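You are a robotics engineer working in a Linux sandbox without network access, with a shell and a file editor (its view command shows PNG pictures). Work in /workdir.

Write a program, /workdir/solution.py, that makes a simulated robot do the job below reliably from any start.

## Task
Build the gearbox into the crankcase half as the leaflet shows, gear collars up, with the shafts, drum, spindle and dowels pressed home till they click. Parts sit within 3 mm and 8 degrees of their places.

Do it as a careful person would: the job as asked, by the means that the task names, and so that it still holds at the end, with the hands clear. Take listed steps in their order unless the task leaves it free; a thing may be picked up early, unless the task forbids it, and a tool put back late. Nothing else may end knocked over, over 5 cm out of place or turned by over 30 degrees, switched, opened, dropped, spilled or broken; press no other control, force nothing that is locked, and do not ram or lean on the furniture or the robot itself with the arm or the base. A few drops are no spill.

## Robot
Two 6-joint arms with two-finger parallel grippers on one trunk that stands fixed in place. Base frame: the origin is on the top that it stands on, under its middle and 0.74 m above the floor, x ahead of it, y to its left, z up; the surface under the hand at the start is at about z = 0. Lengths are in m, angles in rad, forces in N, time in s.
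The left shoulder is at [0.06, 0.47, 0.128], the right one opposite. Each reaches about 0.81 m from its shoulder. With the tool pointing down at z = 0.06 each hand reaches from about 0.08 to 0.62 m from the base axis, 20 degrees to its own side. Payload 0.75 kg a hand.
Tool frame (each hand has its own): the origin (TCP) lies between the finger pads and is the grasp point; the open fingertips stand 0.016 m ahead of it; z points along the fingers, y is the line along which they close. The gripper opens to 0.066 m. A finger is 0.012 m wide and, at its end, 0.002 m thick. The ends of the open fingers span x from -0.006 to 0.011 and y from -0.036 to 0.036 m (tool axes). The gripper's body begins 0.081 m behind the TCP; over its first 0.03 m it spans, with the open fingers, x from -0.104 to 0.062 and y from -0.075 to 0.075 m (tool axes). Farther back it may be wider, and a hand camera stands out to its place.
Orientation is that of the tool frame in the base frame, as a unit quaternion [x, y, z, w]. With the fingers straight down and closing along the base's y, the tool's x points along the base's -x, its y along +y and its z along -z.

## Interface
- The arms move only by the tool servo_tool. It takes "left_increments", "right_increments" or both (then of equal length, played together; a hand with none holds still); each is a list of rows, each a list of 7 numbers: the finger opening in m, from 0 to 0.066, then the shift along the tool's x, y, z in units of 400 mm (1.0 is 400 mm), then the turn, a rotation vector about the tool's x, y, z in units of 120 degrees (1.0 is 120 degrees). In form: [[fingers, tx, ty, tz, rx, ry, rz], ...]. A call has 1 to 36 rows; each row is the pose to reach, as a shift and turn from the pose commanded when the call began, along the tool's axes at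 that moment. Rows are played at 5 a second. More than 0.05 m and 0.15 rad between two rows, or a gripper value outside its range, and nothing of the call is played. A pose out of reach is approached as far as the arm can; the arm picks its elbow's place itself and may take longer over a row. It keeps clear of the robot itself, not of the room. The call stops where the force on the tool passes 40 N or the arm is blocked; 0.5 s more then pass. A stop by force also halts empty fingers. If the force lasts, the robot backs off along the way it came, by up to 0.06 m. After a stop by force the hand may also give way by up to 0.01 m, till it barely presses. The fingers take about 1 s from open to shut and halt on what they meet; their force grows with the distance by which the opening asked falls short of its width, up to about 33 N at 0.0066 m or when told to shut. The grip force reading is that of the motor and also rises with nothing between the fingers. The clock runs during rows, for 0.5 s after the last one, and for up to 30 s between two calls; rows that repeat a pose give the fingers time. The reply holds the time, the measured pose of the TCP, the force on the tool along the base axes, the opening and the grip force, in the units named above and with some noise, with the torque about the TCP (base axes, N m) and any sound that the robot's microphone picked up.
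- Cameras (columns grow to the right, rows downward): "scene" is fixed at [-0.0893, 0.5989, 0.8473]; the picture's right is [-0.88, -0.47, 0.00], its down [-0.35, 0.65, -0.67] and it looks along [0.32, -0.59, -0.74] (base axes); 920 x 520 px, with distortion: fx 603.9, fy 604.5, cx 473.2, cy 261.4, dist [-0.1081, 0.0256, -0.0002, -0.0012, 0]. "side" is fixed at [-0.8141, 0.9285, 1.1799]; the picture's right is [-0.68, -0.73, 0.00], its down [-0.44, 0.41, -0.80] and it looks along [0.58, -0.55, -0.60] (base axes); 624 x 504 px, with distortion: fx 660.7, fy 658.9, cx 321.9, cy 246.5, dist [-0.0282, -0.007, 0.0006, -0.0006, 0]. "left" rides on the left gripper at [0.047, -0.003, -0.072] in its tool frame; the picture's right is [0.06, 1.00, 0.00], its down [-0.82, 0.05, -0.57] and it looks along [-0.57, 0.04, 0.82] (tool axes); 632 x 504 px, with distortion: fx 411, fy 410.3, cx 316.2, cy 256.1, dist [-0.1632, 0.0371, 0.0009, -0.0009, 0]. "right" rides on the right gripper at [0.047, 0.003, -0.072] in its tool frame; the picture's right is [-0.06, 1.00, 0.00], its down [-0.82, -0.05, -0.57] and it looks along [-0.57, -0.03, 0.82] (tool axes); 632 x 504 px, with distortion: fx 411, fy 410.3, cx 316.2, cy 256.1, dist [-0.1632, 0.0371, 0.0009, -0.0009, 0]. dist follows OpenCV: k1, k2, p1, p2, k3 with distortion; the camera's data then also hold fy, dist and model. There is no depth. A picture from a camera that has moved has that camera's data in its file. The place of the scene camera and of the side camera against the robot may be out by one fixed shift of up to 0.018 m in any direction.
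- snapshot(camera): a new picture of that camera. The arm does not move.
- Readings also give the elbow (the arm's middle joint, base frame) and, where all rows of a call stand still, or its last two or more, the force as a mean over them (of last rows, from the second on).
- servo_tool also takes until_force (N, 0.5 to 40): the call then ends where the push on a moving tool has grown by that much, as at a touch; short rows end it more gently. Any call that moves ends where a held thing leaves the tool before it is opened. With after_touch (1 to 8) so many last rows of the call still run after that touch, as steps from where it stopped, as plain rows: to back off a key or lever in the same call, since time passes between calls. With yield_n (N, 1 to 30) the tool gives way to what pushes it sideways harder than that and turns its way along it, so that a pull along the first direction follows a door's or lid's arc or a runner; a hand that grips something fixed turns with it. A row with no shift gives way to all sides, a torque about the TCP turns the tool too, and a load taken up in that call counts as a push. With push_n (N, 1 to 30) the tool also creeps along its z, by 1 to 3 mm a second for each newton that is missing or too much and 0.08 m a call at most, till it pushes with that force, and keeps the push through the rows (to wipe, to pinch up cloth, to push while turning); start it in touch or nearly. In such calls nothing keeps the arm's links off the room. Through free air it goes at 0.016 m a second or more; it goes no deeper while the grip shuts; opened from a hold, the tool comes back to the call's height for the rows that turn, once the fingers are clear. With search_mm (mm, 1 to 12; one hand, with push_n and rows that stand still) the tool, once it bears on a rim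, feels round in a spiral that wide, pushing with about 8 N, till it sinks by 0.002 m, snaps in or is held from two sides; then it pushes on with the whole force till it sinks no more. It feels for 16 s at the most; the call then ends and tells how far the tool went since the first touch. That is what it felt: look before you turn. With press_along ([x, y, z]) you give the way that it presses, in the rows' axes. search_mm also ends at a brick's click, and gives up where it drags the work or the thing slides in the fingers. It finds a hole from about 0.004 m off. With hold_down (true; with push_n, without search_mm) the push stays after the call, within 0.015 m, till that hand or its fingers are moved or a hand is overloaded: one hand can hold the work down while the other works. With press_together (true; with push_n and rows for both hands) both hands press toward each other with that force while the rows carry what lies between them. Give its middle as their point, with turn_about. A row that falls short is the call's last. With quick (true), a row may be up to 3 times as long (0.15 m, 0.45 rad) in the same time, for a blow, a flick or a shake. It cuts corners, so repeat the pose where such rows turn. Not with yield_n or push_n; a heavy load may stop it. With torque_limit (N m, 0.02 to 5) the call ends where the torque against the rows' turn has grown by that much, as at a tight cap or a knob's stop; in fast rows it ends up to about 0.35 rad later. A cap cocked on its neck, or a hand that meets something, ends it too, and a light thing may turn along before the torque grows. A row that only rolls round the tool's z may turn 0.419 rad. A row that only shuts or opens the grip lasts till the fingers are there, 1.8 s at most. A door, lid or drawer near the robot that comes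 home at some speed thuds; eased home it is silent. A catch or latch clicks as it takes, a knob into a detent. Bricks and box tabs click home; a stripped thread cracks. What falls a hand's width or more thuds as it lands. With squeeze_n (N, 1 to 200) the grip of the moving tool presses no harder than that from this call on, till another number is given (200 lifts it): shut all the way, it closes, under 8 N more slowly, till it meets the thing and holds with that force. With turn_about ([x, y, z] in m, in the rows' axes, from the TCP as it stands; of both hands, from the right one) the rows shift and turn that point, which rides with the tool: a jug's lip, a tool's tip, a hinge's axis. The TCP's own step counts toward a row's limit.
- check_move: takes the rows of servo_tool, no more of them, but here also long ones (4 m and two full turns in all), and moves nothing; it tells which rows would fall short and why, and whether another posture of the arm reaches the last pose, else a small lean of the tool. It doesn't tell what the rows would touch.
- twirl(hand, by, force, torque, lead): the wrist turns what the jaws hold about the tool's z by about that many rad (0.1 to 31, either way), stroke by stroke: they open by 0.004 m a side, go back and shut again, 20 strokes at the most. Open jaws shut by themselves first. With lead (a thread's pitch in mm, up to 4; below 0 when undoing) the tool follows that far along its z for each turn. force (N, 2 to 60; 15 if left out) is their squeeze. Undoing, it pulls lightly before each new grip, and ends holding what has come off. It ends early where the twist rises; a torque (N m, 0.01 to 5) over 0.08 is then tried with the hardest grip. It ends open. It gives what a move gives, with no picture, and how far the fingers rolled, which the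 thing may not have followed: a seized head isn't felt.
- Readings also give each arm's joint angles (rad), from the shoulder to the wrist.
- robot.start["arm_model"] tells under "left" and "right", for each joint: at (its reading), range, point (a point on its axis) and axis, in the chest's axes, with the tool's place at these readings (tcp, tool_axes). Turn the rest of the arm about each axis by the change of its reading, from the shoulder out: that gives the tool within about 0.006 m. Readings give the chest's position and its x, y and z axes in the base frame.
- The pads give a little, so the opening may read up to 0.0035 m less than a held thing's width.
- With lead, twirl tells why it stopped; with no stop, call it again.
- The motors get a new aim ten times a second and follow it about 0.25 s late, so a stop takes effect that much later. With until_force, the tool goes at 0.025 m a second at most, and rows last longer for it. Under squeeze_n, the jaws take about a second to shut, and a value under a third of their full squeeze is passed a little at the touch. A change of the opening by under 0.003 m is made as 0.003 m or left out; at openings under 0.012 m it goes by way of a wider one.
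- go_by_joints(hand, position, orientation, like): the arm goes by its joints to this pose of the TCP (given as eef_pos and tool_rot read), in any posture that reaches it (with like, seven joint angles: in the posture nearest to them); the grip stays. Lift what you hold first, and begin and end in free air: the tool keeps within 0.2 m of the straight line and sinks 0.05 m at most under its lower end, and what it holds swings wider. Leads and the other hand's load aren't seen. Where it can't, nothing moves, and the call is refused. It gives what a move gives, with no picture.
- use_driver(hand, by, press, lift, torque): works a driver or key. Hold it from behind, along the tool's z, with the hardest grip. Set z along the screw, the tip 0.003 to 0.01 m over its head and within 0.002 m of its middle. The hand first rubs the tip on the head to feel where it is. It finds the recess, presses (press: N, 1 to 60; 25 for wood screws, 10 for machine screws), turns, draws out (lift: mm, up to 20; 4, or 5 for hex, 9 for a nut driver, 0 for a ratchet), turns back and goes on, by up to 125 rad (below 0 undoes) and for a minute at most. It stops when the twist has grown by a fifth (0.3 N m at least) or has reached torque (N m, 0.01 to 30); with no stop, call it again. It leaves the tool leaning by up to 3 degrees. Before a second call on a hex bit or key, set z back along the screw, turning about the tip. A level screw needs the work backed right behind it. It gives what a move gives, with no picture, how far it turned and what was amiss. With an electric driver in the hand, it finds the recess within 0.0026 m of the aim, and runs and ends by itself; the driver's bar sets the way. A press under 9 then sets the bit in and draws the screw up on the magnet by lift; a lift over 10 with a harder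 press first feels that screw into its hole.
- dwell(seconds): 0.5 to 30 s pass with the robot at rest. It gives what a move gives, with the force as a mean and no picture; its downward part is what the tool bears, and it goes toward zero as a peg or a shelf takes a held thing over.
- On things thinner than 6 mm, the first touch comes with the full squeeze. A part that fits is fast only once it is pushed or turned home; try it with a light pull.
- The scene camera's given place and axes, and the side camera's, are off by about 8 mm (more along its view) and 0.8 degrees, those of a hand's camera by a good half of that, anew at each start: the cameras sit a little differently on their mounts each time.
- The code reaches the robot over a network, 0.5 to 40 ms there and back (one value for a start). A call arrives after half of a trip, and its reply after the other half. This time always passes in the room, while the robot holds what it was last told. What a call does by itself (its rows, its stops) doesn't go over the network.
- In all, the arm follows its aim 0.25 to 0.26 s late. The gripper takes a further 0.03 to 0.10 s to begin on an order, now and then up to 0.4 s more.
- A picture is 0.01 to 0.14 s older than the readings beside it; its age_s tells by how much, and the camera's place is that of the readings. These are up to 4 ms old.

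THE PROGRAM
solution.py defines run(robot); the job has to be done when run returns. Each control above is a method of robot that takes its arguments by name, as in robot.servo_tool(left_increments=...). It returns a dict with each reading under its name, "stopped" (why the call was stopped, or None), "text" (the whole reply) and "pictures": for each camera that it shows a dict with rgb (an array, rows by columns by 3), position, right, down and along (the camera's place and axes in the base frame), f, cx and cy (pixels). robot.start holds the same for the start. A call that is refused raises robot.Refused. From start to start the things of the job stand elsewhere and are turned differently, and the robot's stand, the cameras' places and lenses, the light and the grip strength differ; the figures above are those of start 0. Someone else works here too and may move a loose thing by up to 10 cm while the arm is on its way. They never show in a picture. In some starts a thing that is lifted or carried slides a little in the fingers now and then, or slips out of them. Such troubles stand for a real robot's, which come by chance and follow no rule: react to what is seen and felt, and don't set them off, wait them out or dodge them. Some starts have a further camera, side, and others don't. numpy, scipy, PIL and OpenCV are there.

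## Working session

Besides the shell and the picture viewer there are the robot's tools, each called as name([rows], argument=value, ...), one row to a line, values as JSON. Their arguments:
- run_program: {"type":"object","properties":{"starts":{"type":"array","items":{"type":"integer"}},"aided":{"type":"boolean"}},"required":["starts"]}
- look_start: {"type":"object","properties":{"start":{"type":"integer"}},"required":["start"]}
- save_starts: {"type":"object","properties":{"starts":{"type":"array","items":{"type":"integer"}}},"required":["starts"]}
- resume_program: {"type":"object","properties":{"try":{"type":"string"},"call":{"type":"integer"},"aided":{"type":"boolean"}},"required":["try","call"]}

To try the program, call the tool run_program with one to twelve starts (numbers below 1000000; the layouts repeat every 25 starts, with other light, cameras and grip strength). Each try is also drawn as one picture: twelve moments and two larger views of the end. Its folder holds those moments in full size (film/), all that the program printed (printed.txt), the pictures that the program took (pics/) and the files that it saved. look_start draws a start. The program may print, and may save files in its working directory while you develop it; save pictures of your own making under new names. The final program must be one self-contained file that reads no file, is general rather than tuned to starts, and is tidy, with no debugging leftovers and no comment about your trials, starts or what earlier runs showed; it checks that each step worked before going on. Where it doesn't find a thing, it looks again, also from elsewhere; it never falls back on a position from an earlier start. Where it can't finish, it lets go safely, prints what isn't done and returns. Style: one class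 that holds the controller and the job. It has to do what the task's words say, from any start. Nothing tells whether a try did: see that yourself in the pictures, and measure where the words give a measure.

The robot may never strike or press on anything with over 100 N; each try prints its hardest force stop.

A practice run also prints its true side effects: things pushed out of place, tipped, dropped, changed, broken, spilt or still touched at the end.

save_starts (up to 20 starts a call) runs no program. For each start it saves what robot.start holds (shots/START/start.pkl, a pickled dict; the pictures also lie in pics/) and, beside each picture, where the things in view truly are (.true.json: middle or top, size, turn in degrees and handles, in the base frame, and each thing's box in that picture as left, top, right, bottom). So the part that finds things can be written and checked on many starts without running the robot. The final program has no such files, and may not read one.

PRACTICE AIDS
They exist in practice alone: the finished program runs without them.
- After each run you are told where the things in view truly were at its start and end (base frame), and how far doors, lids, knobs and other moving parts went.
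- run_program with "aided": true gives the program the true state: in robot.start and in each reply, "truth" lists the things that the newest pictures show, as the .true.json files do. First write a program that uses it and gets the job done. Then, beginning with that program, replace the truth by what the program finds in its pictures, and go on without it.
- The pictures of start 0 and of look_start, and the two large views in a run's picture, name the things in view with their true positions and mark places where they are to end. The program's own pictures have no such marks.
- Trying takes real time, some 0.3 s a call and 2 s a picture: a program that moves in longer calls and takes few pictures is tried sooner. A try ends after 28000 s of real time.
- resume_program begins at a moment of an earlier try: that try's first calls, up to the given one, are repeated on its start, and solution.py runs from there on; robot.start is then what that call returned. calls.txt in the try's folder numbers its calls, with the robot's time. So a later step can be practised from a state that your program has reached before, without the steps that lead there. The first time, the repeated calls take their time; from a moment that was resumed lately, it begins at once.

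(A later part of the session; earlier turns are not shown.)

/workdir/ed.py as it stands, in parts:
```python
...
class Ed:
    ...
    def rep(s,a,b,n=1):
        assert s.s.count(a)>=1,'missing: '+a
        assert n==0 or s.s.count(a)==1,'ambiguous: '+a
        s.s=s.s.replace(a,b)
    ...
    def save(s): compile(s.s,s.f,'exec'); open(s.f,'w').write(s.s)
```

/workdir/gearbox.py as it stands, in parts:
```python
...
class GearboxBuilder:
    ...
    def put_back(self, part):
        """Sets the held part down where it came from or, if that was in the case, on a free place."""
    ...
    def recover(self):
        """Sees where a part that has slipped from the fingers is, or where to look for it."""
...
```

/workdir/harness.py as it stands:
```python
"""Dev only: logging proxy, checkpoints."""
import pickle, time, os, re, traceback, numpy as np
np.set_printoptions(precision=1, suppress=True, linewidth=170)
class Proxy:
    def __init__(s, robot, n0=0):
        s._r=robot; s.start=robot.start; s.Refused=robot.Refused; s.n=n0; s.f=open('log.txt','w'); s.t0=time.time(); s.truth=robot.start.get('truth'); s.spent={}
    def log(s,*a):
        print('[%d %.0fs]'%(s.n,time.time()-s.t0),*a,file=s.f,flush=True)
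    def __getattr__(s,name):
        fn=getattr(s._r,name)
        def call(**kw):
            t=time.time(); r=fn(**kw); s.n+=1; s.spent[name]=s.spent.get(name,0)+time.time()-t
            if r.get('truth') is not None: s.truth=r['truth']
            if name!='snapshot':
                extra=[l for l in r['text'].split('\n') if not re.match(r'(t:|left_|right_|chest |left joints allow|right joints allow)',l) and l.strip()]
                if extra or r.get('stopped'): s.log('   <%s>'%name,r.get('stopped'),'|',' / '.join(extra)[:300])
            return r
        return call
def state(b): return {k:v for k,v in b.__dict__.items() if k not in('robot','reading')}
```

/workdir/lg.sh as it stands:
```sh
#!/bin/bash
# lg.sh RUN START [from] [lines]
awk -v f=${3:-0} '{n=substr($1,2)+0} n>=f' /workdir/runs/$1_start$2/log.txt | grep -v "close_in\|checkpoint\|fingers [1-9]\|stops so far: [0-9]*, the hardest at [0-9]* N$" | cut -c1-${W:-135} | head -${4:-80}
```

```bash
cd /workdir; sed -n 1480,1760p gearbox.py; cat exp.py
```

```text
        assembly = Record(body=[(*solid[:6], 24, solid[7]) for solid in CASE if solid[5] > 0 and 24 < solid[7] != 54], profiles=list(CASE_RINGS))
        for part in self.parts:
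            if part.built:
                x, y, z = carry(inverse(self.case), part.pose[:3, 3])
                assembly.body += [disc(radius, bottom + z, top + z, x, y) for *_, radius, bottom, top in part.solids if radius]
                assembly.profiles += [(line + (x, y), top + z, top + z) for line, bottom, top in part.model.profiles if bottom == top]
        hidden = finger_mask(view).astype(np.uint8)
        for points in self.held.model.corners if self.held else ():
            hull = project(view, carry(view.tool @ inverse(self.held.grip), points * [1.15, 1.15, 1]))
            cv2.fillConvexPoly(hidden, cv2.convexHull(hull.astype(np.int32)), 1)
        view = Record(**{**vars(view), "edges": np.where(hidden, 0, edge_field(view)), "hidden": hidden > 0})
        for reach in (1.5, 4.0):
            pose, found = fit_part([view], assembly, self.case, freedoms(self.case, shift(*place), (reach, reach, 0.7 * reach), (0.25,) * 3))
            if found > 0.36:
                break
        return (carry(pose @ inverse(self.case), place) - place) * (found > 0.25)

    def pick(self, part, plan):
        """Takes a part and lifts it clear; tells whether it is in the fingers."""
        hand, pads, part.pose = plan.hand, Z * 10, plan.pose
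        guided = self.in_case(part.model, part.pose)
        self.make_way(hand)
        self.opening[hand] = plan.opening if guided else max(plan.opening, 50)
        self.mishaps.append((hand, part.pose @ plan.grip))
        if not self.travel(hand, shift(z=42) @ part.pose @ plan.grip):
            return False
        view = self.look(hand)
        if guided:
            part.pose = shift(*self.drift(view, part.pose[:3, 3])) @ part.pose
        moved = self.refit_resting(view, part, 1.0 if guided else 3.5)
        if moved < np.inf or guided:
            self.glide(hand, shift(z=17) @ part.pose @ plan.grip)
            moved = self.refit_resting(self.look(hand), part, 1.0 if guided else 1.5)
        self.opening[hand] = plan.opening
        if (moved < 4 or guided) and not self.close_in(hand, pads, carry(part.pose @ plan.grip, pads) - Z * plan.sink, 0.7, 1.2):
            self.set_fingers(hand, 0)
        if not -4 < self.width(hand) - plan.width < 2:
            self.set_fingers(hand, plan.opening)
            self.glide(hand, shift(z=40) @ self.tool(hand))
            if moved == np.inf or not guided:
                self.forget(part, mistaken=True)
            return False
        self.mishaps.pop()
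        x, _, z = carry(inverse(part.pose @ plan.grip) @ self.tool(hand), pads) - pads
        part.hand, part.grip, part.width, part.clarity = hand, plan.grip @ shift(x, 0, z), self.width(hand), 0.7
        self.held, self.finds = part, [find for find in self.finds if find is not part.find]
        self.glide(hand, shift(z=25) @ self.tool(hand), 6)
        self.refit_held(self.look(hand), part)
        return True

    def let_go(self, part, pose):
        """Opens the fingers on a part that is to end at this pose, and draws them off it."""
        hand = part.hand
        self.set_fingers(hand, min(66, part.width + 8))
        part.pose, self.held = pose, None
        self.glide(hand, shift(z=22) @ self.tool(hand))

    def rise(self, hand, height):
        """Raises the fingertips to a height, if they are below it."""
        lowest = carry(self.tool(hand), hand_skin(self.width(hand)))[:, 2].min()
        if lowest < height - 2:
            self.glide(hand, within_reach(hand, shift(z=height - lowest) @ self.tool(hand)), 16)

    def lay_down(self, part, pose):
        """Sets the held part down where it rests at this pose."""
        hand, middle = part.hand, part.model.middle
        self.travel(hand, shift(z=25) @ pose @ part.grip)
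        self.refit_held(self.look(hand), part)
        self.glide(hand, shift(z=14) @ pose @ part.grip, 5)
        point, place = carry(inverse(part.grip), middle), carry(pose, middle)
        self.touch_down(hand, point, place + Z * max(0.0, RACK_TOP - pose[2, 3]) * (part.model.kind == "shaft"))
        self.lower(hand, point, place[2] - 0.5, 3)
        self.lean_on(hand, point, 0)
        self.let_go(part, pose)
        self.rise(hand, pose[2, 3] + part.model.height + 30)
        self.remember(part, pose)

    def feel_in(self, part, foot, mouth):
        """Leans on the held part, harder and harder, until it sinks into an opening; tells whether it did."""
        least, forces = ENTRY[part.model.kind]
        place = carry(self.tool(part.hand), foot)
        for force in forces + forces[-1:] * 3:
            before, place = place, self.lean_on(part.hand, foot, force)
            if np.hypot(*(place - mouth)[:2]) > 7 or self.reading["stopped"]:
                break
            if place[2] < mouth[2] - least:
                return True
            if force == forces[-1] and place[2] > before[2] - 0.4:
                break
        return False

    def ease_down(self, part, foot, bottom):
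        """Lowers a part that has entered, swinging a fork till its prongs clear the collar; gives how much too high it stays."""
        hand = part.hand
        for swing in (0, 2, -4, 6, -8, 10, -12) if part.model.kind == "fork" else (0,):
            if swing:
                pivot = shift(*carry(self.tool(hand), foot))
                self.glide(hand, shift(z=1.5) @ pivot @ turn(Z * swing * DEG) @ inverse(pivot) @ self.tool(hand), 3, touching=True)
            excess = self.lower(hand, foot, bottom, ENTRY[part.model.kind][1][1]) - bottom
            self.lean_on(hand, foot, 0)
            if excess < 2.2:
                break
        return max(0.0, excess)

    def hover(self, part, pose):
        """Holds a part at a pose, as the camera confirms it; gives the last picture."""
        for _ in range(3):
            self.glide(part.hand, pose @ part.grip, 5)
            view = self.look(part.hand)
            seen = self.refit_held(view, part)
            miss = twist_of(inverse(pose) @ view.tool @ inverse(part.grip))
            if seen and np.linalg.norm(miss[:3]) < 5 and np.linalg.norm(miss[3:]) < 2.5 * DEG:
                break
            pose = shift(z=3) @ pose
        return view

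    def insert(self, part, goal):
        """Brings the held part over its place and feels it in; gives the pose that it is to end in, or None."""
        hand, release, limit = part.hand, None, 0.0
        for _ in range(12):
            if release is None or self.release_cost(part, part, goal, release) > limit:
                cost, release = self.best_release(part, part, goal)
                if cost > 90:
                    break
                mouth, misses, limit = shift(z=goal.entry - release[2, 3]) @ release, [], cost + 10
                if not self.travel(hand, shift(z=35) @ mouth @ part.grip):
                    break
                self.refit_held(self.look(hand), part)
            view = self.hover(part, shift(z=15) @ mouth)
            foot, place = inverse(part.grip)[:3, 3], mouth[:3, 3] + self.drift(view, mouth[:3, 3])
            aim = place + likeliest_offset(misses, unit(place - view.camera[:3, 3]))
            misses.append(self.touch_down(hand, foot, aim) - place)
            if self.feel_in(part, foot, place):
                part.drop = self.ease_down(part, foot, place[2] + release[2, 3] - goal.entry) + release[2, 3] - goal.pose[2, 3]
                if part.drop < 5 or part.model.kind not in ("shaft", "drum"):
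                    return shift(z=goal.pose[2, 3] - release[2, 3]) @ release
            self.glide(hand, shift(z=place[2] + 22 - self.lean_on(hand, foot, 0)[2]) @ self.tool(hand), 6)
        return None

    def bear_down(self, hand, point):
        """Presses down with a point of the tool, harder and harder, until there is a click; tells whether there was."""
        start, clicked = carry(self.tool(hand), point), False
        for force in (6, 12, 17, 21, 25):
            travel = self.lean_on(hand, point, force) - start
            clicked = "heard: snap" in self.reading["text"]
            if (clicked or self.reading["stopped"] or self.reading[hand + "_wrist_force"][2] > 31
                    or np.hypot(travel[0], travel[1]) > 5 or travel[2] < -10):
                break
        self.lean_on(hand, point, 0)
        return clicked

    def press_home(self, part):
        """Presses on a part's top with the shut fingertips; tells whether it clicked, and whether it was there at all."""
        top, tip = carry(part.pose, Z * (part.model.height + 2)), np.array([2.5, 0, 16])
        stances = [(hand, shift(*top) @ pointing_down(heading * DEG, lean * DEG) @ shift(*-tip))
                   for lean in (0, 8, -8, 15, -15, 25) for heading in range(0, 360, 15) for hand in SIDE]
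        hand, stance = min(stances, key=lambda option: self.stance_cost(*option, (0,), 30, part) + 2 * (option[0] != part.hand))
        self.make_way(hand)
        self.opening[hand], touched = 0, False
        for _ in range(3):
            self.travel(hand, shift(z=20) @ stance)
            aim = top + self.drift(self.look(hand), top)
            self.touch_down(hand, tip, aim)
            touched = touched or self.lean_on(hand, tip, 4)[2] > aim[2] - 5
            clicked = self.bear_down(hand, tip)
            bore = carry(self.tool(hand), tip) - aim
            self.rise(hand, top[2] + 30)
            if clicked or np.hypot(bore[0], bore[1]) < 2.5 and abs(bore[2]) < 4:
                break
        self.rise(hand, 145)
        return clicked, touched

    def find_on_post(self, view, part):
        """Where a picture shows a part, at its place or hung up above it; None if it doesn't."""
        seat, fits = shift(*self.drift(view, part.pose[:3, 3])) @ part.pose, []
        for height in np.arange(0, part.drop + 5, 3):
            pose = shift(z=height) @ seat
            fits.append(fit_part([view], part.model, pose, freedoms(pose, pose, (0.3, 0.3, 0.8), (0.5 + height / 3,) * 2 + (3,))))
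            if fits[0][1] > 0.4:
                break
        pose, found = max(fits[0], *((pose, found - 0.08) for pose, found in fits), key=lambda fit: fit[1])
        return part.pose @ inverse(seat) @ pose if found > 0.22 else None

    # ------------------------------------------------------------ the job

    def put_back(self, part):
        """Sets the held part down where it came from or, if that was in the case, on a free place."""
        places = [part.pose]
        if self.in_case(part.model, part.pose):
            rest = levelled(part.model, part.pose)
            places = [shift(*place) @ turn(Z * angle * DEG) @ rest for place in self.free_places(part.pose)[:10]
                      for angle in range(0, 360, 30)]
        self.lay_down(part, min(places, key=lambda pose: self.stance_cost(part.hand, pose @ part.grip, (part.width + 8,), 40, part)))

    def secure(self, part, view, felt_in):
        """Makes sure that a part which has left the fingers at its place is home, or else notes where it is."""
        seat, pressed, seen = part.pose, part.model.kind in PRESSED, view and self.find_on_post(view, part)
        self.rise(part.hand, 145)
        if seen is None and not (felt_in and pressed):
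            view = self.look_down(*seat[:2, 3], 260)
            seen = view and self.find_on_post(view, part)
        if seen is None and felt_in and (pressed or part.drop < 2.5):
            seen = seat
        if seen is not None and pressed:
            part.built, touched = self.press_home(part)
            seen = (end_for_end(part.model, seat) if part.model.kind == "dowel" else seat) if touched else None
        elif seen is not None:
            part.built = seen[2, 3] < seat[2, 3] + 2.5
        if not part.built and seen is None:
            self.forget(part)
        elif not part.built:
            part.ends_known = True
            self.remember(part, seen)

    def deliver(self, part, goal):
        """Brings the held part to its goal in the case."""
        hand, seat = part.hand, self.insert(part, goal)
        if seat is None:
            self.put_back(part)
            return
        part.built = part.model.kind in ("shaft", "drum") and self.bear_down(hand, inverse(part.grip)[:3, 3])
        self.let_go(part, seat)
        if not part.built:
            self.secure(part, self.look(hand), felt_in=True)
        self.rise(hand, 145)

    def recover(self):
        """Sees where a part that has slipped from the fingers is, or where to look for it."""
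        part, self.held = self.held, None
        hand, tool, seat = part.hand, self.tool(part.hand), self.case @ part.stage.seat
        part.pose, part.fallen = tool @ inverse(part.grip), True
        self.rise(hand, 145)
        if np.linalg.norm((part.pose - seat)[:2, 3]) < 20:
            part.pose, part.drop = seat, (part.stage.entry - seat[2, 3]) * (part.model.kind not in PRESSED)
            self.secure(part, None, felt_in=False)
        else:
            self.forget(part)

    def build_in(self, part):
        """Does one stage of the leaflet; tells whether it is done."""
        for _ in range(14):
            if part.built or not self.search(lambda: part.pose is None, self.last_seen):
                break
            plan = self.plan_stage(part)
            try:
                if plan.cost == np.inf:
                    self.forget(part, mistaken=True)
                elif not self.pick(part, plan):
                    continue
                elif plan.goal.entry is None:
                    self.lay_down(part, plan.goal.pose)
                else:
                    self.deliver(part, plan.goal)
            except InterruptedError:
                self.recover()
        return part.built

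    def run(self):
        try:
            self.survey(self.calibrate())
            self.search(lambda: any(part.pose is None for part in self.parts), self.case[:3, 3] * [1, 1, 0])
            for part in self.parts:
                if not self.build_in(part):
                    break
        except (self.robot.Refused, ValueError) as trouble:
            print("Stopped:", trouble)
            if self.held:
                self.recover()
        for hand in SIDE:
            self.park(hand)
        missing = [part.name for part in self.parts if not part.built]
        print("Not built in: " + ", ".join(missing) if missing else "The gearbox is built.")


def run(robot):
    GearboxBuilder(robot).run()
from gearbox import *
from harness import *
import gearbox
def hl(T):
    h=np.arctan2(-T[0,1],T[1,1]); return round(h/DEG),round(np.arctan2(T[0,2]*np.cos(h)+T[1,2]*np.sin(h),-T[2,2])/DEG)
FIT=[]; _fit=gearbox.fit_part
def _f(*a,**k):
    r=_fit(*a,**k); FIT.append((a[2],*r)); del FIT[:-3]; return r
gearbox.fit_part=_f
DROPS={}
class Exp(GearboxBuilder):
    def log(s,*a): s.robot.log(*a)
    def keep(s,view,tag,part,before,after,extra=''):
        v=Record(**{k:x for k,x in vars(view).items() if k not in('channels','edges','hidden','tints')}); v.tag=tag; v.n=s.robot.n; v.name=part.name; v.expect=before; v.fitted=after
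        v.rgb=cv2.imencode('.jpg',v.rgb,[1,97])[1]
        c=carry(after,part.model.middle); d=twist_of(inverse(view.tool)@after@inverse(before)@view.tool); msg=''
        ts=[t for t in s.robot.truth or [] if t['name']==part.name]
        if ts:
            t=min(ts,key=lambda t:np.linalg.norm(1000*np.array(t['centre'])-c)); msg='truth-fit %s tilt %s yaw %.0f'%(1000*np.array(t['centre'])-c,t['tilt'],t['yaw'])
        s.log('  ',tag,'moved',after[:3,3]-before[:3,3],'rot',d[3:]/DEG,'tilt %.1f'%(np.arccos(after[2,2].clip(-1,1))/DEG),'found %.2f'%FIT[-1][2],msg,extra)
        os.makedirs('v',exist_ok=True); pickle.dump(v,open('v/%03d.pkl'%v.n,'wb'))
    def refit_resting(s,v,p,*a):
        b=p.pose; r=super().refit_resting(v,p,*a); s.keep(v,'rest',p,b,p.pose,'MISSING'*int(r==np.inf)); return r
    def refit_held(s,v,p):
        g=p.grip; r=super().refit_held(v,p); s.keep(v,'held',p,v.tool@inverse(g),v.tool@inverse(p.grip),'w %.1f'%v.width); return r
    def find_on_post(s,v,p):
        r=super().find_on_post(v,p); s.keep(v,'seat',p,*FIT[-1][:2],'drop %.1f -> '%p.drop+('NOT SEEN' if r is None else 'up %.1f'%(r[2,3]-p.pose[2,3]))); return r
    def touch_down(s,h,pt,place):
        s.aim=place; r=super().touch_down(h,pt,place); s.log('   TAP from',r-place,'to',carry(s.tool(h),pt)-place,'q2 %.2f'%s.joints(h)[2]); return r
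    def lean_on(s,h,pt,f):
        r=super().lean_on(h,pt,f)
        if f: s.log('     lean',f,r-getattr(s,'aim',0),'F',np.round(s.reading.get(h+'_mean force',s.reading[h+'_wrist_force'])))
        return r
    def lower(s,h,pt,bottom,f):
        n=s.robot.n; r=super().lower(h,pt,bottom,f); s.log('   lower',s.robot.n-n,'to %.1f'%bottom,'got %.1f'%r); return r
    def recover(s):
        s.log('SLIPPED',s.held.name,'width',s.width(s.held.hand),'at',s.tool(s.held.hand)[:3,3]); super().recover()
    def forget(s,p,**k):
        s.log('FORGET',p.name); super().forget(p,**k)
    def build_in(s,part):
        k=[p is part for p in s.parts].index(True); checkpoint(s,k); s.k=k; r=super().build_in(part); s.log('STAGE',k,part.name,'done' if r else 'FAILED'); return r
    def pick(s,part,plan):
        r=super().pick(part,plan)
        if r and DROPS.get(s.k):
            h=DROPS[s.k].pop(); s.glide(part.hand,within_reach(part.hand,shift(z=h-25)@s.tool(part.hand)),16); s.log('FORCED DROP from',h)
            s.set_fingers(part.hand,min(66,part.width+14)); s.set_fingers(part.hand,0); raise InterruptedError()
        return r
    def drift(s,v,p):
        r=super().drift(v,p); s.log('   drift',r,'%.2f'%FIT[-1][2]); return r
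    def plan_stage(s,part):
        t=time.time(); p=super().plan_stage(part)
        s.log('plan',part.name,carry(part.pose,part.model.middle),'axis',part.pose[:3,2],'cost %.1f'%p.cost,*([p.hand,hl(p.pose@p.grip),'to',p.goal.pose[:3,3]] if p.cost<np.inf else []),'%.0fs'%(time.time()-t)); return p
    def look_down(s,x,y,*a):
        v=super().look_down(x,y,*a)
        if a:
            s.log('look_down',x,y,*a,v and v.hand,'missing',[p.name for p in s.parts if p.pose is None])
            if v:
                os.makedirs('v',exist_ok=True); w=Record(**{k:x for k,x in vars(v).items() if k!='channels'},tag='search',n=s.robot.n); w.rgb=cv2.imencode('.jpg',v.rgb,[1,97])[1]; pickle.dump(w,open('v/%03d.pkl'%w.n,'wb'))
        return v
    def map_bench(s,views):
        pickle.dump(([Record(**{k:x for k,x in vars(v).items() if k!='channels'}) for v in views],s.case,s.offsets,s.mount),open('survey.pkl','wb')); super().map_bench(views)
    def close_in(s,h,pt,place,*a,**k):
        n=s.robot.n; r=super().close_in(h,pt,place,*a,**k); e=carry(s.tool(h),pt)-place
        if not a[1:] or a[1]!=2.0: s.log('   close_in',s.robot.n-n,'->',e)
        return r
    def set_fingers(s,h,o):
        T=s.tool(h); super().set_fingers(h,o); s.log('   fingers %.0f -> %.1f'%(o,s.width(h)),'tool moved',s.tool(h)[:3,3]-T[:3,3])
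def checkpoint(b,k):
    pickle.dump((k,b.robot.n,state(b)),open('ck%02d.pkl'%k,'wb')); b.log('== checkpoint',k)
def boot(robot,cls,ck=None):
    if ck:
        k,n,st=pickle.load(open('/workdir/runs/'+ck,'rb')); b=cls(Proxy(robot,n)); b.__dict__.update(st)
        for p in b.parts: p.model=MODELS[p.name]; p.solids=p.model.solids; p.stage=p.__dict__.get('stage')
        return b,k
    return cls(Proxy(robot)),None

def main(robot,ck=None,stages=None,cls=Exp):
    b,k=boot(robot,cls,ck)
    try:
        if k is None and stages is None: return b.run()
        if k is None:
            b.survey(b.calibrate()); b.log('case',b.case[:3,3])
            b.search(lambda: any(p.pose is None for p in b.parts),b.case[:3,3]*[1,1,0])
        for k in stages or range(k,len(STAGES)):
            if not b.build_in(b.parts[k]):
                print('FAILED',k,STAGES[k].name)
                if not DROPS: break
    except Exception:
        b.log(traceback.format_exc()); print(traceback.format_exc()[-600:])
```

```bash
cd /workdir; cat ed.py harness.py sh.sh taps.py; cat > tmp/e43.py <<'EOF'
from ed import Ed
e=Ed()
e.rep('''        except (self.robot.Refused, ValueError) as trouble:
            print("Stopped:", trouble)
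            if self.held:
                self.recover()
''','''        except (self.robot.Refused, ValueError) as trouble:
            print("Stopped:", trouble)
            with suppress(InterruptedError):
                if self.held:
                    self.put_back(self.held)
            self.held = None
''')
e.rep('from itertools import product\n','from contextlib import suppress\nfrom itertools import product\n')
e.save()
EOF
python -m tmp.e43; python -c "import gearbox"; cp gearbox.py tmp/gearbox_v9.py
```

```text
"""Dev: small editing helpers."""
class Ed:
    def __init__(s,f='/workdir/gearbox.py'): s.f=f; s.s=open(f).read()
    def rep(s,a,b,n=1):
        assert s.s.count(a)>=1,'missing: '+a
        assert n==0 or s.s.count(a)==1,'ambiguous: '+a
        s.s=s.s.replace(a,b)
    def between(s,a,b,new):
        i=s.s.index(a); j=s.s.index(b,i) if b else len(s.s); s.s=s.s[:i]+new+s.s[j:]
    def save(s): compile(s.s,s.f,'exec'); open(s.f,'w').write(s.s)
"""Dev only: logging proxy, checkpoints."""
import pickle, time, os, re, traceback, numpy as np
np.set_printoptions(precision=1, suppress=True, linewidth=170)
class Proxy:
    def __init__(s, robot, n0=0):
        s._r=robot; s.start=robot.start; s.Refused=robot.Refused; s.n=n0; s.f=open('log.txt','w'); s.t0=time.time(); s.truth=robot.start.get('truth'); s.spent={}
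    def log(s,*a):
        print('[%d %.0fs]'%(s.n,time.time()-s.t0),*a,file=s.f,flush=True)
    def __getattr__(s,name):
        fn=getattr(s._r,name)
        def call(**kw):
            t=time.time(); r=fn(**kw); s.n+=1; s.spent[name]=s.spent.get(name,0)+time.time()-t
            if r.get('truth') is not None: s.truth=r['truth']
            if name!='snapshot':
                extra=[l for l in r['text'].split('\n') if not re.match(r'(t:|left_|right_|chest |left joints allow|right joints allow)',l) and l.strip()]
                if extra or r.get('stopped'): s.log('   <%s>'%name,r.get('stopped'),'|',' / '.join(extra)[:300])
            return r
        return call
def state(b): return {k:v for k,v in b.__dict__.items() if k not in('robot','reading')}
#!/bin/bash
# sh.sh RUN START [from] [lines]: short log
W=${W:-150} /workdir/lg.sh $1 $2 ${3:-0} 100000 | grep -v "lean \|drift\|TAP\|lower \|snap$" | sed 's/the commanded pose is now.*//; s/^\[\([0-9]*\) [0-9]*s\] */\1 /' | head -${4:-80}
"""Dev: taps per insertion. usage: taps.py RUNPREFIX...   (p=fingertip presses, F forget, S slipped, ! force stop)"""
import sys,glob,re
short={'mainshaft':'MS','countershaft':'CS','kick spindle':'SP','shift drum':'DR','kick pinion':'PI','oil strainer':'ST','case dowel':'DO','shift fork':'FK','thrust washer':'W'}
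for r in sys.argv[1:]:
    for f in sorted(glob.glob(f'/workdir/runs/{r}*/log.txt')):
        out=[]; cur=None; looks=0; last=''
        for l in open(f):
            m=re.search(r'\] plan (.*?) \[',l); last=l
            if 'look_down' in l: looks+=1
            if m:
                if looks>2: out.append(['L',looks,'',0])
                looks=0; cur=[short.get(m.group(1),'g'),0,'',0]; out.append(cur)
            elif cur is not None:
                if 'TAP from' in l:
                    if cur[3]: cur[2]+='p'
                    else: cur[1]+=1
                if re.search(r'fingers [1-9]',l) and cur[1]: cur[3]=1
                if 'FORGET' in l: cur[2]+='F'
                if 'SLIPPED' in l: cur[2]+='S'
                if re.search(r'<servo_tool> (?!None)',l): cur[2]+='!'
                if 'STAGE' in l: cur[2]+='.' if 'done' in l else ' FAILED'
                if 'Traceback' in l: cur[2]+=' CRASH'
        print(f.split('/')[-2],' '.join(f'{a}{b}{c}' for a,b,c,_ in out),'L%d'%looks,last.split(']')[0])
```

run_program(starts=[110,111,112,114,116,134])

```text
start 110: the program ran to its end; ended at 1696 s after 962 calls; force stops 0; side effects: none; picture: runs/043_start110/film.png
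truly, at the start (base frame, m): largest countershaft gear middle [0.364, -0.177, 0.008], turned 79.0 degrees; large countershaft gear middle [0.15, -0.071, 0.008], turned -116.0 degrees; small countershaft gear middle [0.221, -0.266, 0.008], turned 157.0 degrees; smallest countershaft gear middle [0.227, 0.053, 0.007], turned -28.0 degrees; small mainshaft gear middle [0.598, 0.296, 0.008], turned 10.0 degrees; medium mainshaft gear middle [0.535, 0.109, 0.008], turned -11.0 degrees; large mainshaft gear middle [0.261, -0.171, 0.007], turned -56.0 degrees; kick pinion middle [0.207, 0.411, 0.005], turned 139.0 degrees; shift fork middle [0.273, 0.163, 0.008], turned 45.0 degrees; shift fork middle [0.106, 0.088, 0.008], turned -132.0 degrees; thrust washer middle [0.529, -0.245, 0.025], turned -93.0 degrees; thrust washer middle [0.526, -0.301, 0.025], turned -93.0 degrees; oil strainer middle [0.479, -0.306, 0.033], turned -93.0 degrees; mainshaft middle [0.505, 0.36, 0.051], turned -97.0 degrees; countershaft middle [0.499, 0.31, 0.051], turned -97.0 degrees; shift drum middle [0.229, 0.272, 0.015], turned -18.0 degrees
truly, at the end (base frame, m): largest countershaft gear middle [0.375, -0.04, 0.048], turned 57.0 degrees; large countershaft gear middle [0.375, -0.04, 0.064], turned 164.0 degrees; small countershaft gear middle [0.375, -0.04, 0.08], turned -2.0 degrees; smallest countershaft gear middle [0.375, -0.04, 0.095], turned -67.0 degrees; small mainshaft gear middle [0.375, 0.0, 0.064], turned -49.0 degrees; medium mainshaft gear middle [0.375, 0.0, 0.08], turned -54.0 degrees; large mainshaft gear middle [0.375, 0.0, 0.095], turned -135.0 degrees; kick pinion middle [0.352, -0.078, 0.05], turned 93.0 degrees; shift fork middle [0.394, -0.01, 0.09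], turned 151.0 degrees; shift fork middle [0.394, -0.03, 0.074], turned -150.0 degrees; thrust washer middle [0.375, -0.04, 0.102], turned -29.0 degrees; thrust washer middle [0.375, 0.0, 0.102], turned -32.0 degrees; oil strainer middle [0.332, 0.022, 0.044], turned -90.0 degrees; mainshaft middle [0.375, 0.0, 0.073], turned 152.0 degrees; countershaft middle [0.375, -0.04, 0.073], turned 150.0 degrees; shift drum middle [0.438, -0.02, 0.068], turned 66.0 degrees
The gearbox is built.

start 111: the program ran to its end; ended at 1656 s after 974 calls; force stops 0; side effects: none; picture: runs/043_start111/film.png
truly, at the start (base frame, m): largest countershaft gear middle [0.172, -0.093, 0.008], turned -121.0 degrees; large countershaft gear middle [0.466, -0.156, 0.008], turned -60.0 degrees; small countershaft gear middle [0.208, -0.23, 0.008], turned 78.0 degrees; smallest countershaft gear middle [0.25, -0.297, 0.007], turned -171.0 degrees; small mainshaft gear middle [0.418, 0.237, 0.008], turned 7.0 degrees; medium mainshaft gear middle [0.34, 0.324, 0.008], turned 66.0 degrees; large mainshaft gear middle [0.132, 0.191, 0.007], turned -149.0 degrees; kick pinion middle [0.363, 0.125, 0.005], turned -150.0 degrees; shift fork middle [0.052, 0.24, 0.008], turned -69.0 degrees; shift fork middle [0.172, 0.08, 0.008], turned 119.0 degrees; thrust washer middle [0.445, -0.287, 0.025], turned -94.0 degrees; thrust washer middle [0.441, -0.343, 0.025], turned -94.0 degrees; oil strainer middle [0.395, -0.348, 0.033], turned -94.0 degrees; mainshaft middle [0.472, 0.324, 0.051], turned -87.0 degrees; countershaft middle [0.475, 0.274, 0.051], turned -87.0 degrees; shift drum middle [0.264, 0.231, 0.015], turned 81.0 degrees
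truly, at the end (base frame, m): largest countershaft gear middle [0.325, -0.09, 0.048], turned 163.0 degrees; large countershaft gear middle [0.325, -0.09, 0.064], turned 17.0 degrees; small countershaft gear middle [0.325, -0.09, 0.08], turned -62.0 degrees; smallest countershaft gear middle [0.325, -0.09, 0.095], turned 9.0 degrees; small mainshaft gear middle [0.325, -0.05, 0.064], turned -73.0 degrees; medium mainshaft gear middle [0.325, -0.05, 0.08], turned -115.0 degrees; large mainshaft gear middle [0.325, -0.05, 0.095], turned -41.0 degrees; kick pinion middle [0.301, -0.128, 0.05], turned -161.0 degrees; shift fork middle [0.343, -0.079, 0.074], turned -152.0 degrees; shift fork middle [0.344, -0.06, 0.09], turned 150.0 degrees; thrust washer middle [0.325, -0.05, 0.102], turned -11.0 degrees; thrust washer middle [0.325, -0.09, 0.102], turned 180.0 degrees; oil strainer middle [0.282, -0.028, 0.044], turned 90.0 degrees; mainshaft middle [0.325, -0.05, 0.073], turned 131.0 degrees; countershaft middle [0.325, -0.09, 0.073], turned 151.0 degrees; shift drum middle [0.388, -0.07, 0.068], turned 60.0 degrees
The gearbox is built.

start 112: the program ran to its end; ended at 4684 s after 2022 calls; force stops 0; side effects: clutch rest right was pushed out of place; picture: runs/043_start112/film.png
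truly, at the start (base frame, m): largest countershaft gear middle [0.319, -0.406, 0.008], turned 95.0 degrees; large countershaft gear middle [0.228, -0.281, 0.008], turned 120.0 degrees; small countershaft gear middle [0.159, -0.176, 0.008], turned -156.0 degrees; smallest countershaft gear middle [0.182, -0.045, 0.007], turned 29.0 degrees; small mainshaft gear middle [0.188, 0.032, 0.008], turned -39.0 degrees; medium mainshaft gear middle [0.379, 0.168, 0.008], turned -9.0 degrees; large mainshaft gear middle [0.165, 0.235, 0.007], turned -78.0 degrees; kick pinion middle [0.541, 0.151, 0.005], turned 8.0 degrees; shift fork middle [0.454, 0.013, 0.008], turned 81.0 degrees; shift fork middle [0.533, 0.266, 0.008], turned 21.0 degrees; thrust washer middle [0.445, -0.344, 0.025], turned -88.0 degrees; thrust washer middle [0.447, -0.4, 0.025], turned -88.0 degrees; oil strainer middle [0.401, -0.41, 0.033], turned -88.0 degrees; mainshaft middle [0.435, 0.245, 0.051], turned -90.0 degrees; countershaft middle [0.435, 0.195, 0.051], turned -90.0 degrees; shift drum middle [0.288, 0.12, 0.015], turned -103.0 degrees
truly, at the end (base frame, m): largest countershaft gear middle [0.325, -0.14, 0.048], turned -17.0 degrees; large countershaft gear middle [0.325, -0.14, 0.064], turned -20.0 degrees; small countershaft gear middle [0.325, -0.14, 0.08], turned 106.0 degrees; smallest countershaft gear middle [0.325, -0.14, 0.095], turned -52.0 degrees; small mainshaft gear middle [0.325, -0.1, 0.064], turned 141.0 degrees; medium mainshaft gear middle [0.325, -0.1, 0.08], turned -93.0 degrees; large mainshaft gear middle [0.325, -0.1, 0.095], turned 31.0 degrees; kick pinion middle [0.301, -0.178, 0.05], turned -89.0 degrees; shift fork middle [0.344, -0.13, 0.074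], turned -150.0 degrees; shift fork middle [0.344, -0.11, 0.09], turned 150.0 degrees; thrust washer middle [0.325, -0.1, 0.102], turned 8.0 degrees; thrust washer middle [0.325, -0.14, 0.102], turned -2.0 degrees; oil strainer middle [0.282, -0.078, 0.044], turned 90.0 degrees; mainshaft middle [0.325, -0.1, 0.073], turned 145.0 degrees; countershaft middle [0.325, -0.14, 0.073], turned -176.0 degrees; shift drum middle [0.388, -0.12, 0.068], turned -50.0 degrees
Not built in: case dowel

start 114: the program ran to its end; ended at 4661 s after 1872 calls; force stops 0; side effects: none; picture: runs/043_start114/film.png
truly, at the start (base frame, m): largest countershaft gear middle [0.173, -0.137, 0.008], turned 23.0 degrees; large countershaft gear middle [0.206, -0.254, 0.008], turned -52.0 degrees; small countershaft gear middle [0.253, -0.43, 0.008], turned 46.0 degrees; smallest countershaft gear middle [0.473, -0.129, 0.007], turned -60.0 degrees; small mainshaft gear middle [0.187, -0.057, 0.008], turned 46.0 degrees; medium mainshaft gear middle [0.344, 0.229, 0.008], turned -173.0 degrees; large mainshaft gear middle [0.352, 0.15, 0.007], turned -140.0 degrees; kick pinion middle [0.163, 0.194, 0.005], turned -3.0 degrees; shift fork middle [0.197, 0.021, 0.008], turned -140.0 degrees; shift fork middle [0.057, 0.159, 0.008], turned 62.0 degrees; thrust washer middle [0.472, -0.276, 0.025], turned -103.0 degrees; thrust washer middle [0.459, -0.331, 0.025], turned -103.0 degrees; oil strainer middle [0.412, -0.328, 0.033], turned -103.0 degrees; mainshaft middle [0.466, 0.32, 0.051], turned -102.0 degrees; countershaft middle [0.456, 0.271, 0.051], turned -102.0 degrees; shift drum middle [0.245, 0.299, 0.015], turned -146.0 degrees
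truly, at the end (base frame, m): largest countershaft gear middle [0.325, -0.09, 0.048], turned -67.0 degrees; large countershaft gear middle [0.325, -0.09, 0.064], turned 105.0 degrees; small countershaft gear middle [0.325, -0.09, 0.08], turned -56.0 degrees; smallest countershaft gear middle [0.325, -0.09, 0.095], turned -29.0 degrees; small mainshaft gear middle [0.325, -0.05, 0.064], turned -141.0 degrees; medium mainshaft gear middle [0.325, -0.05, 0.08], turned 47.0 degrees; large mainshaft gear middle [0.325, -0.05, 0.095], turned 160.0 degrees; kick pinion middle [0.301, -0.128, 0.05], turned -86.0 degrees; shift fork middle [0.344, -0.061, 0.09], turned 151.0 degrees; shift fork middle [0.344, -0.079, 0.074], turned -151.0 degrees; thrust washer middle [0.325, -0.09, 0.102], turned -19.0 degrees; thrust washer middle [0.325, -0.05, 0.102], turned 10.0 degrees; oil strainer middle [0.282, -0.028, 0.044], turned 90.0 degrees; mainshaft middle [0.325, -0.05, 0.073], turned 124.0 degrees; countershaft middle [0.325, -0.09, 0.073], turned 143.0 degrees; shift drum middle [0.388, -0.07, 0.068], turned 62.0 degrees
Not built in: case dowel

start 116: the program ran to its end; ended at 3996 s after 1750 calls; force stops 0; side effects: none; picture: runs/043_start116/film.png
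truly, at the start (base frame, m): largest countershaft gear middle [0.155, -0.277, 0.008], turned 69.0 degrees; large countershaft gear middle [0.102, -0.107, 0.008], turned -174.0 degrees; small countershaft gear middle [0.206, -0.365, 0.008], turned 38.0 degrees; smallest countershaft gear middle [0.336, -0.188, 0.007], turned 61.0 degrees; small mainshaft gear middle [0.238, 0.118, 0.008], turned -123.0 degrees; medium mainshaft gear middle [0.322, 0.335, 0.008], turned -12.0 degrees; large mainshaft gear middle [0.526, 0.123, 0.007], turned -6.0 degrees; kick pinion middle [0.224, 0.009, 0.005], turned 146.0 degrees; shift fork middle [0.411, 0.243, 0.008], turned 173.0 degrees; shift fork middle [0.063, 0.309, 0.008], turned 151.0 degrees; thrust washer middle [0.433, -0.287, 0.025], turned -104.0 degrees; thrust washer middle [0.419, -0.341, 0.025], turned -104.0 degrees; oil strainer middle [0.373, -0.338, 0.033], turned -104.0 degrees; mainshaft middle [0.508, 0.36, 0.051], turned -97.0 degrees; countershaft middle [0.502, 0.311, 0.051], turned -97.0 degrees; shift drum middle [0.239, 0.216, 0.015], turned 166.0 degrees
truly, at the end (base frame, m): largest countershaft gear middle [0.375, -0.04, 0.048], turned -90.0 degrees; large countershaft gear middle [0.375, -0.04, 0.064], turned 108.0 degrees; small countershaft gear middle [0.375, -0.04, 0.08], turned -72.0 degrees; smallest countershaft gear middle [0.375, -0.04, 0.095], turned -19.0 degrees; small mainshaft gear middle [0.375, 0.0, 0.064], turned -24.0 degrees; medium mainshaft gear middle [0.375, 0.0, 0.08], turned 167.0 degrees; large mainshaft gear middle [0.375, 0.0, 0.095], turned -24.0 degrees; kick pinion middle [0.352, -0.078, 0.05], turned 65.0 degrees; shift fork middle [0.394, -0.029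, 0.074], turned -150.0 degrees; shift fork middle [0.394, -0.01, 0.09], turned 150.0 degrees; thrust washer middle [0.375, 0.0, 0.102], turned -19.0 degrees; thrust washer middle [0.375, -0.04, 0.102], turned 161.0 degrees; oil strainer middle [0.332, 0.022, 0.044], turned 90.0 degrees; mainshaft middle [0.375, 0.0, 0.073], turned 153.0 degrees; countershaft middle [0.375, -0.04, 0.073], turned 151.0 degrees; shift drum middle [0.438, -0.02, 0.068], turned 73.0 degrees
Not built in: case dowel

start 134: the program ran to its end; ended at 4516 s after 2085 calls; force stops 0; side effects: clutch rest right was pushed out of place; picture: runs/043_start134/film.png
truly, at the start (base frame, m): largest countershaft gear middle [0.288, -0.306, 0.008], turned -44.0 degrees; large countershaft gear middle [0.427, -0.411, 0.008], turned -96.0 degrees; small countershaft gear middle [0.202, -0.145, 0.008], turned -171.0 degrees; smallest countershaft gear middle [0.473, -0.079, 0.007], turned 40.0 degrees; small mainshaft gear middle [0.222, 0.051, 0.008], turned 73.0 degrees; medium mainshaft gear middle [0.097, -0.021, 0.008], turned -45.0 degrees; large mainshaft gear middle [0.291, 0.31, 0.007], turned 94.0 degrees; kick pinion middle [0.476, 0.085, 0.005], turned 120.0 degrees; shift fork middle [0.587, 0.272, 0.008], turned 63.0 degrees; shift fork middle [0.082, 0.15, 0.008], turned 168.0 degrees; thrust washer middle [0.45, -0.216, 0.025], turned -92.0 degrees; thrust washer middle [0.448, -0.272, 0.025], turned -92.0 degrees; oil strainer middle [0.401, -0.278, 0.033], turned -92.0 degrees; mainshaft middle [0.384, 0.338, 0.051], turned -79.0 degrees; countershaft middle [0.394, 0.289, 0.051], turned -79.0 degrees; shift drum middle [0.514, 0.0, 0.015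], turned 178.0 degrees
truly, at the end (base frame, m): largest countershaft gear middle [0.325, -0.04, 0.048], turned 125.0 degrees; large countershaft gear middle [0.325, -0.04, 0.064], turned 85.0 degrees; small countershaft gear middle [0.325, -0.04, 0.08], turned 110.0 degrees; smallest countershaft gear middle [0.325, -0.04, 0.095], turned 58.0 degrees; small mainshaft gear middle [0.325, 0.0, 0.064], turned -168.0 degrees; medium mainshaft gear middle [0.325, 0.0, 0.08], turned 50.0 degrees; large mainshaft gear middle [0.325, 0.0, 0.095], turned -84.0 degrees; kick pinion middle [0.301, -0.078, 0.05], turned 44.0 degrees; shift fork middle [0.344, -0.03, 0.074], turned -151.0 degrees; shift fork middle [0.344, -0.01, 0.09], turned 152.0 degrees; thrust washer middle [0.325, 0.0, 0.102], turned 169.0 degrees; thrust washer middle [0.325, -0.04, 0.102], turned -11.0 degrees; oil strainer middle [0.282, 0.022, 0.044], turned 90.0 degrees; mainshaft middle [0.325, 0.0, 0.073], turned 99.0 degrees; countershaft middle [0.325, -0.04, 0.073], turned 139.0 degrees; shift drum middle [0.388, -0.02, 0.068], turned -117.0 degrees
Not built in: case dowel, case dowel
```

```bash
cd /workdir; python taps.py 043; for s in 112 114 116 134; do echo == $s; grep -n "checkpoint 1[78]" runs/043_start$s/log.txt; done; cat lg.sh
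```

```text
043_start110 CS1. MS2. g1. g1. g1. FK1. g1. g1. FK1. g1. g1. W1. W1. SP1. DR1. PI1 PI1. ST3. DO3pp DO1 DO2p. DO1 DO1pp. L0 [960 1346s
043_start111 CS1. MS1. g1. g1. g1. FK1 FK1. g1. g1. FK1. g1. g1. W1. W2. SP1. DR1. PI1. ST1. DO2p DO1 DO6p. DO3p. L0 [972 1276s
043_start112 CS1. MS1. g1. g2. g1. FK1. g1. g1. FK1 FK1. g1. g1. W1. W2. SP3. DR1. PI1 PI1. ST1. DO3pp DO1 DO2p. DO1 DO2p DO0F L23 DO0F L65 DO0F L36 DO0F L40 DO0!SF L66 DO0F L25 DO0F L38 DO1 DO0!SF L30 DO0F L32 DO0F DO0F FAILED L0 [2019 3052s
043_start114 CS1. MS1. g1. g1. g1. FK1 FK1 FK1. g1. g1. FK1. g1. g1. W1. W1. SP1. DR1. PI1 PI1. ST2. DO2pp DO1 DO1p. DO0F L16 DO0F L33 DO0F L32 DO0F L10 DO0F L24 DO0!SF L39 DO0F L30 DO0!SF L39 DO0F L26 DO0F L32 DO0F L32 DO0F L27 DO0F L10 DO0F FAILED L0 [1870 3006s
043_start116 CS1. MS1. g2. g1. g1. FK1 FK1. g0!SF g1. g2. FK0F FK1 FK1. g0!SF g1. g1. W1. W1. SP1. DR2. PI1. ST2. DO3pp DO1 DO3p. DO0F L13 DO0F L12 DO0F L13 DO0F L7 DO0F L21 DO0F L36 DO0F L38 DO0F L21 DO0F L13 DO0F L34 DO0F L34 DO0F L38 DO0F DO0F FAILED L0 [1748 2692s
043_start134 CS1. MS1. g3. g1. g1. FK1 FK1. g1. g1. FK1. g1. g1. W3. W1. SP10. DR1 DR2. PI1. ST2. DO3 DO4 DO2ppp DO0F L20 DO0F L65 DO0F L68 DO0F DO0F L4 DO0F DO0F L9 DO0F L84 DO0F L10 DO0F L38 DO0!SF FAILED L0 [2083 2961s
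== 112
390:[766 1037s] == checkpoint 17
478:[947 1295s] == checkpoint 18
== 114
377:[727 980s] == checkpoint 17
449:[875 1183s] == checkpoint 18
== 116
406:[794 1086s] == checkpoint 17
502:[992 1334s] == checkpoint 18
== 134
520:[1014 1380s] == checkpoint 17
#!/bin/bash
# lg.sh RUN START [from] [lines]
awk -v f=${3:-0} '{n=substr($1,2)+0} n>=f' /workdir/runs/$1_start$2/log.txt | grep -v "close_in\|checkpoint\|fingers [1-9]\|stops so far: [0-9]*, the hardest at [0-9]* N$" | cut -c1-${W:-135} | head -${4:-80}
```

```bash
cd /workdir; W=190 ./sh.sh 043 112 947 45; echo; W=190 ./sh.sh 043 114 875 14;  echo; W=190 ./sh.sh 043 116 992 14
```

```text
947 STAGE 17 case dowel done
947 plan case dowel [ 231.7 -174.2    4.9] axis [-0.4  0.9 -0. ] cost 14.8 right (113, -15) to [ 108.3 -262.8    4.9] 25s
950 rest moved [ 0.4  0.2 -0.1] rot [ 0.4 -0.  -1.5] tilt 90.0 found 0.45  
952 rest moved [-0.5  0.1 -0.9] rot [-0.1 -0.   0.5] tilt 90.0 found 0.48  
959 fingers 0 -> 8.6 tool moved [-0.5  0.7  0. ]
961 held moved [-0.3  0.4 -1.1] rot [-0.  -0.7  0.1] tilt 89.9 found 0.68  w 8.6
963 held moved [-0.   0.   2.1] rot [-0.   0.3  0.1] tilt 89.8 found 0.67  w 8.6
971 plan case dowel [ 120.  -260.     4.9] axis [ 1.   0.2 -0. ] cost 6.9 right (-167, 40) to [ 383.4 -191.4   44.8] 11s
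974 rest moved [-0.8 -4.2  0.2] rot [0. 0. 0.] tilt 90.0 found 0.55  
976 rest moved [-0.4 -0.2 -0.6] rot [-0.2 -0.  -0.2] tilt 90.0 found 0.61  
980 fingers 0 -> 8.6 tool moved [-0.1  0.1  0. ]
982 held moved [ 0.1  0.1 -0. ] rot [0.1 0.7 0.1] tilt 90.1 found 0.61  w 8.6
985 held moved [-0.   0.2  0.5] rot [0.1 1.  0.1] tilt 0.4 found 0.70  w 8.6
987 held moved [ 0.1 -0.2  0.1] rot [ 0.  -0.5  0. ] tilt 0.4 found 0.72  w 8.6
1003 held moved [-0.   0.   0.1] rot [0.1 0.2 0.1] tilt 0.4 found 0.73  w 8.6
1015 seat moved [-0.2  0.   0.2] rot [-0.1 -0.2 -0.1] tilt 0.2 found 0.57  drop 4.0 -> up 0.2
1031 plan case dowel [ 383.4 -191.4   56.8] axis [-0.  0. -1.] cost inf 24s
1031 FORGET case dowel
1033 look_down 384.0 -192.0 250 right missing ['case dowel']
1035 look_down 344.0 -104.0 250 right missing ['case dowel']
1037 look_down 306.0 -260.0 250 right missing ['case dowel']
1040 look_down 328.0 26.0 250 left missing ['case dowel']
1043 look_down 486.0 -150.0 250 right missing ['case dowel']
1045 look_down 696.0 -334.0 250 right missing ['case dowel']
1048 look_down 28.0 -338.0 250 right missing ['case dowel']
1050 look_down 274.0 -154.0 250 right missing ['case dowel']
1053 look_down 412.0 408.0 250 left missing ['case dowel']
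1056 look_down 662.0 -514.0 250 right missing ['case dowel']
1060 look_down 714.0 156.0 250 left missing ['case dowel']
1062 look_down 246.0 350.0 250 left missing ['case dowel']
1064 look_down 620.0 488.0 250 left missing ['case dowel']
1068 look_down 290.0 -518.0 250 right missing ['case dowel']
1070 look_down 180.0 -432.0 250 right missing ['case dowel']
1074 look_down 716.0 292.0 250 left missing ['case dowel']
1078 look_down 172.0 -520.0 250 right missing ['case dowel']
1081 look_down 224.0 508.0 250 left missing ['case dowel']
1083 look_down 8.0 88.0 250 left missing ['case dowel']
1085 look_down 30.0 354.0 250 left missing ['case dowel']
1088 look_down 384.0 -192.0 290 right missing ['case dowel']
1090 look_down 330.0 -80.0 290 right missing ['case dowel']
1092 look_down 266.0 -326.0 290 right missing ['case dowel']
1092 plan case dowel [ 504.4 -300.6    4.9] axis [ 0.  1. -0.] cost 12.4 right (0, 25) to [171.8 -17.9   4.9] 14s
1094 rest moved [7.1 1.8 0.4] rot [ 2.4 -0.   5.3] tilt 90.0 found 0.37  
1096 rest moved [1.5 0.3 0.5] rot [-0.5 -0.  -1.1] tilt 90.0 found 0.27  
1101 fingers 0 -> 0.0 tool moved [-1.1  0.2 -3.6]

875 STAGE 17 case dowel done
875 plan case dowel [443.8 -12.9   4.4] axis [ 0.3  1.  -0. ] cost inf 32s
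875 FORGET case dowel
877 look_down 440.0 -12.0 250 left missing ['case dowel']
879 look_down 346.0 -20.0 250 left missing ['case dowel']
883 look_down 470.0 -114.0 250 right missing ['case dowel']
886 look_down 258.0 34.0 250 left missing ['case dowel']
888 look_down 490.0 94.0 250 left missing ['case dowel']
890 look_down 708.0 170.0 250 left missing ['case dowel']
895 look_down 688.0 -320.0 250 right missing ['case dowel']
899 look_down 256.0 406.0 250 left missing ['case dowel']
901 look_down 614.0 486.0 250 left missing ['case dowel']
903 look_down 714.0 284.0 250 left missing ['case dowel']
907 look_down 36.0 -336.0 250 right missing ['case dowel']

992 STAGE 17 case dowel done
992 plan case dowel [484.7  13.3  14.5] axis [ 1. -0. -0.] cost inf 14s
992 FORGET case dowel
994 look_down 484.0 14.0 250 right missing ['case dowel']
998 look_down 402.0 84.0 250 left missing ['case dowel']
1001 look_down 496.0 -84.0 250 right missing ['case dowel']
1004 look_down 558.0 184.0 250 left missing ['case dowel']
1006 look_down 614.0 468.0 250 left missing ['case dowel']
1008 look_down 204.0 312.0 250 left missing ['case dowel']
1010 look_down 716.0 306.0 250 left missing ['case dowel']
1012 look_down 306.0 86.0 250 left missing ['case dowel']
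1016 look_down 718.0 -304.0 250 right missing ['case dowel']
1020 look_down 32.0 62.0 250 left missing ['case dowel']
1023 look_down 36.0 -336.0 250 right missing ['case dowel']
```

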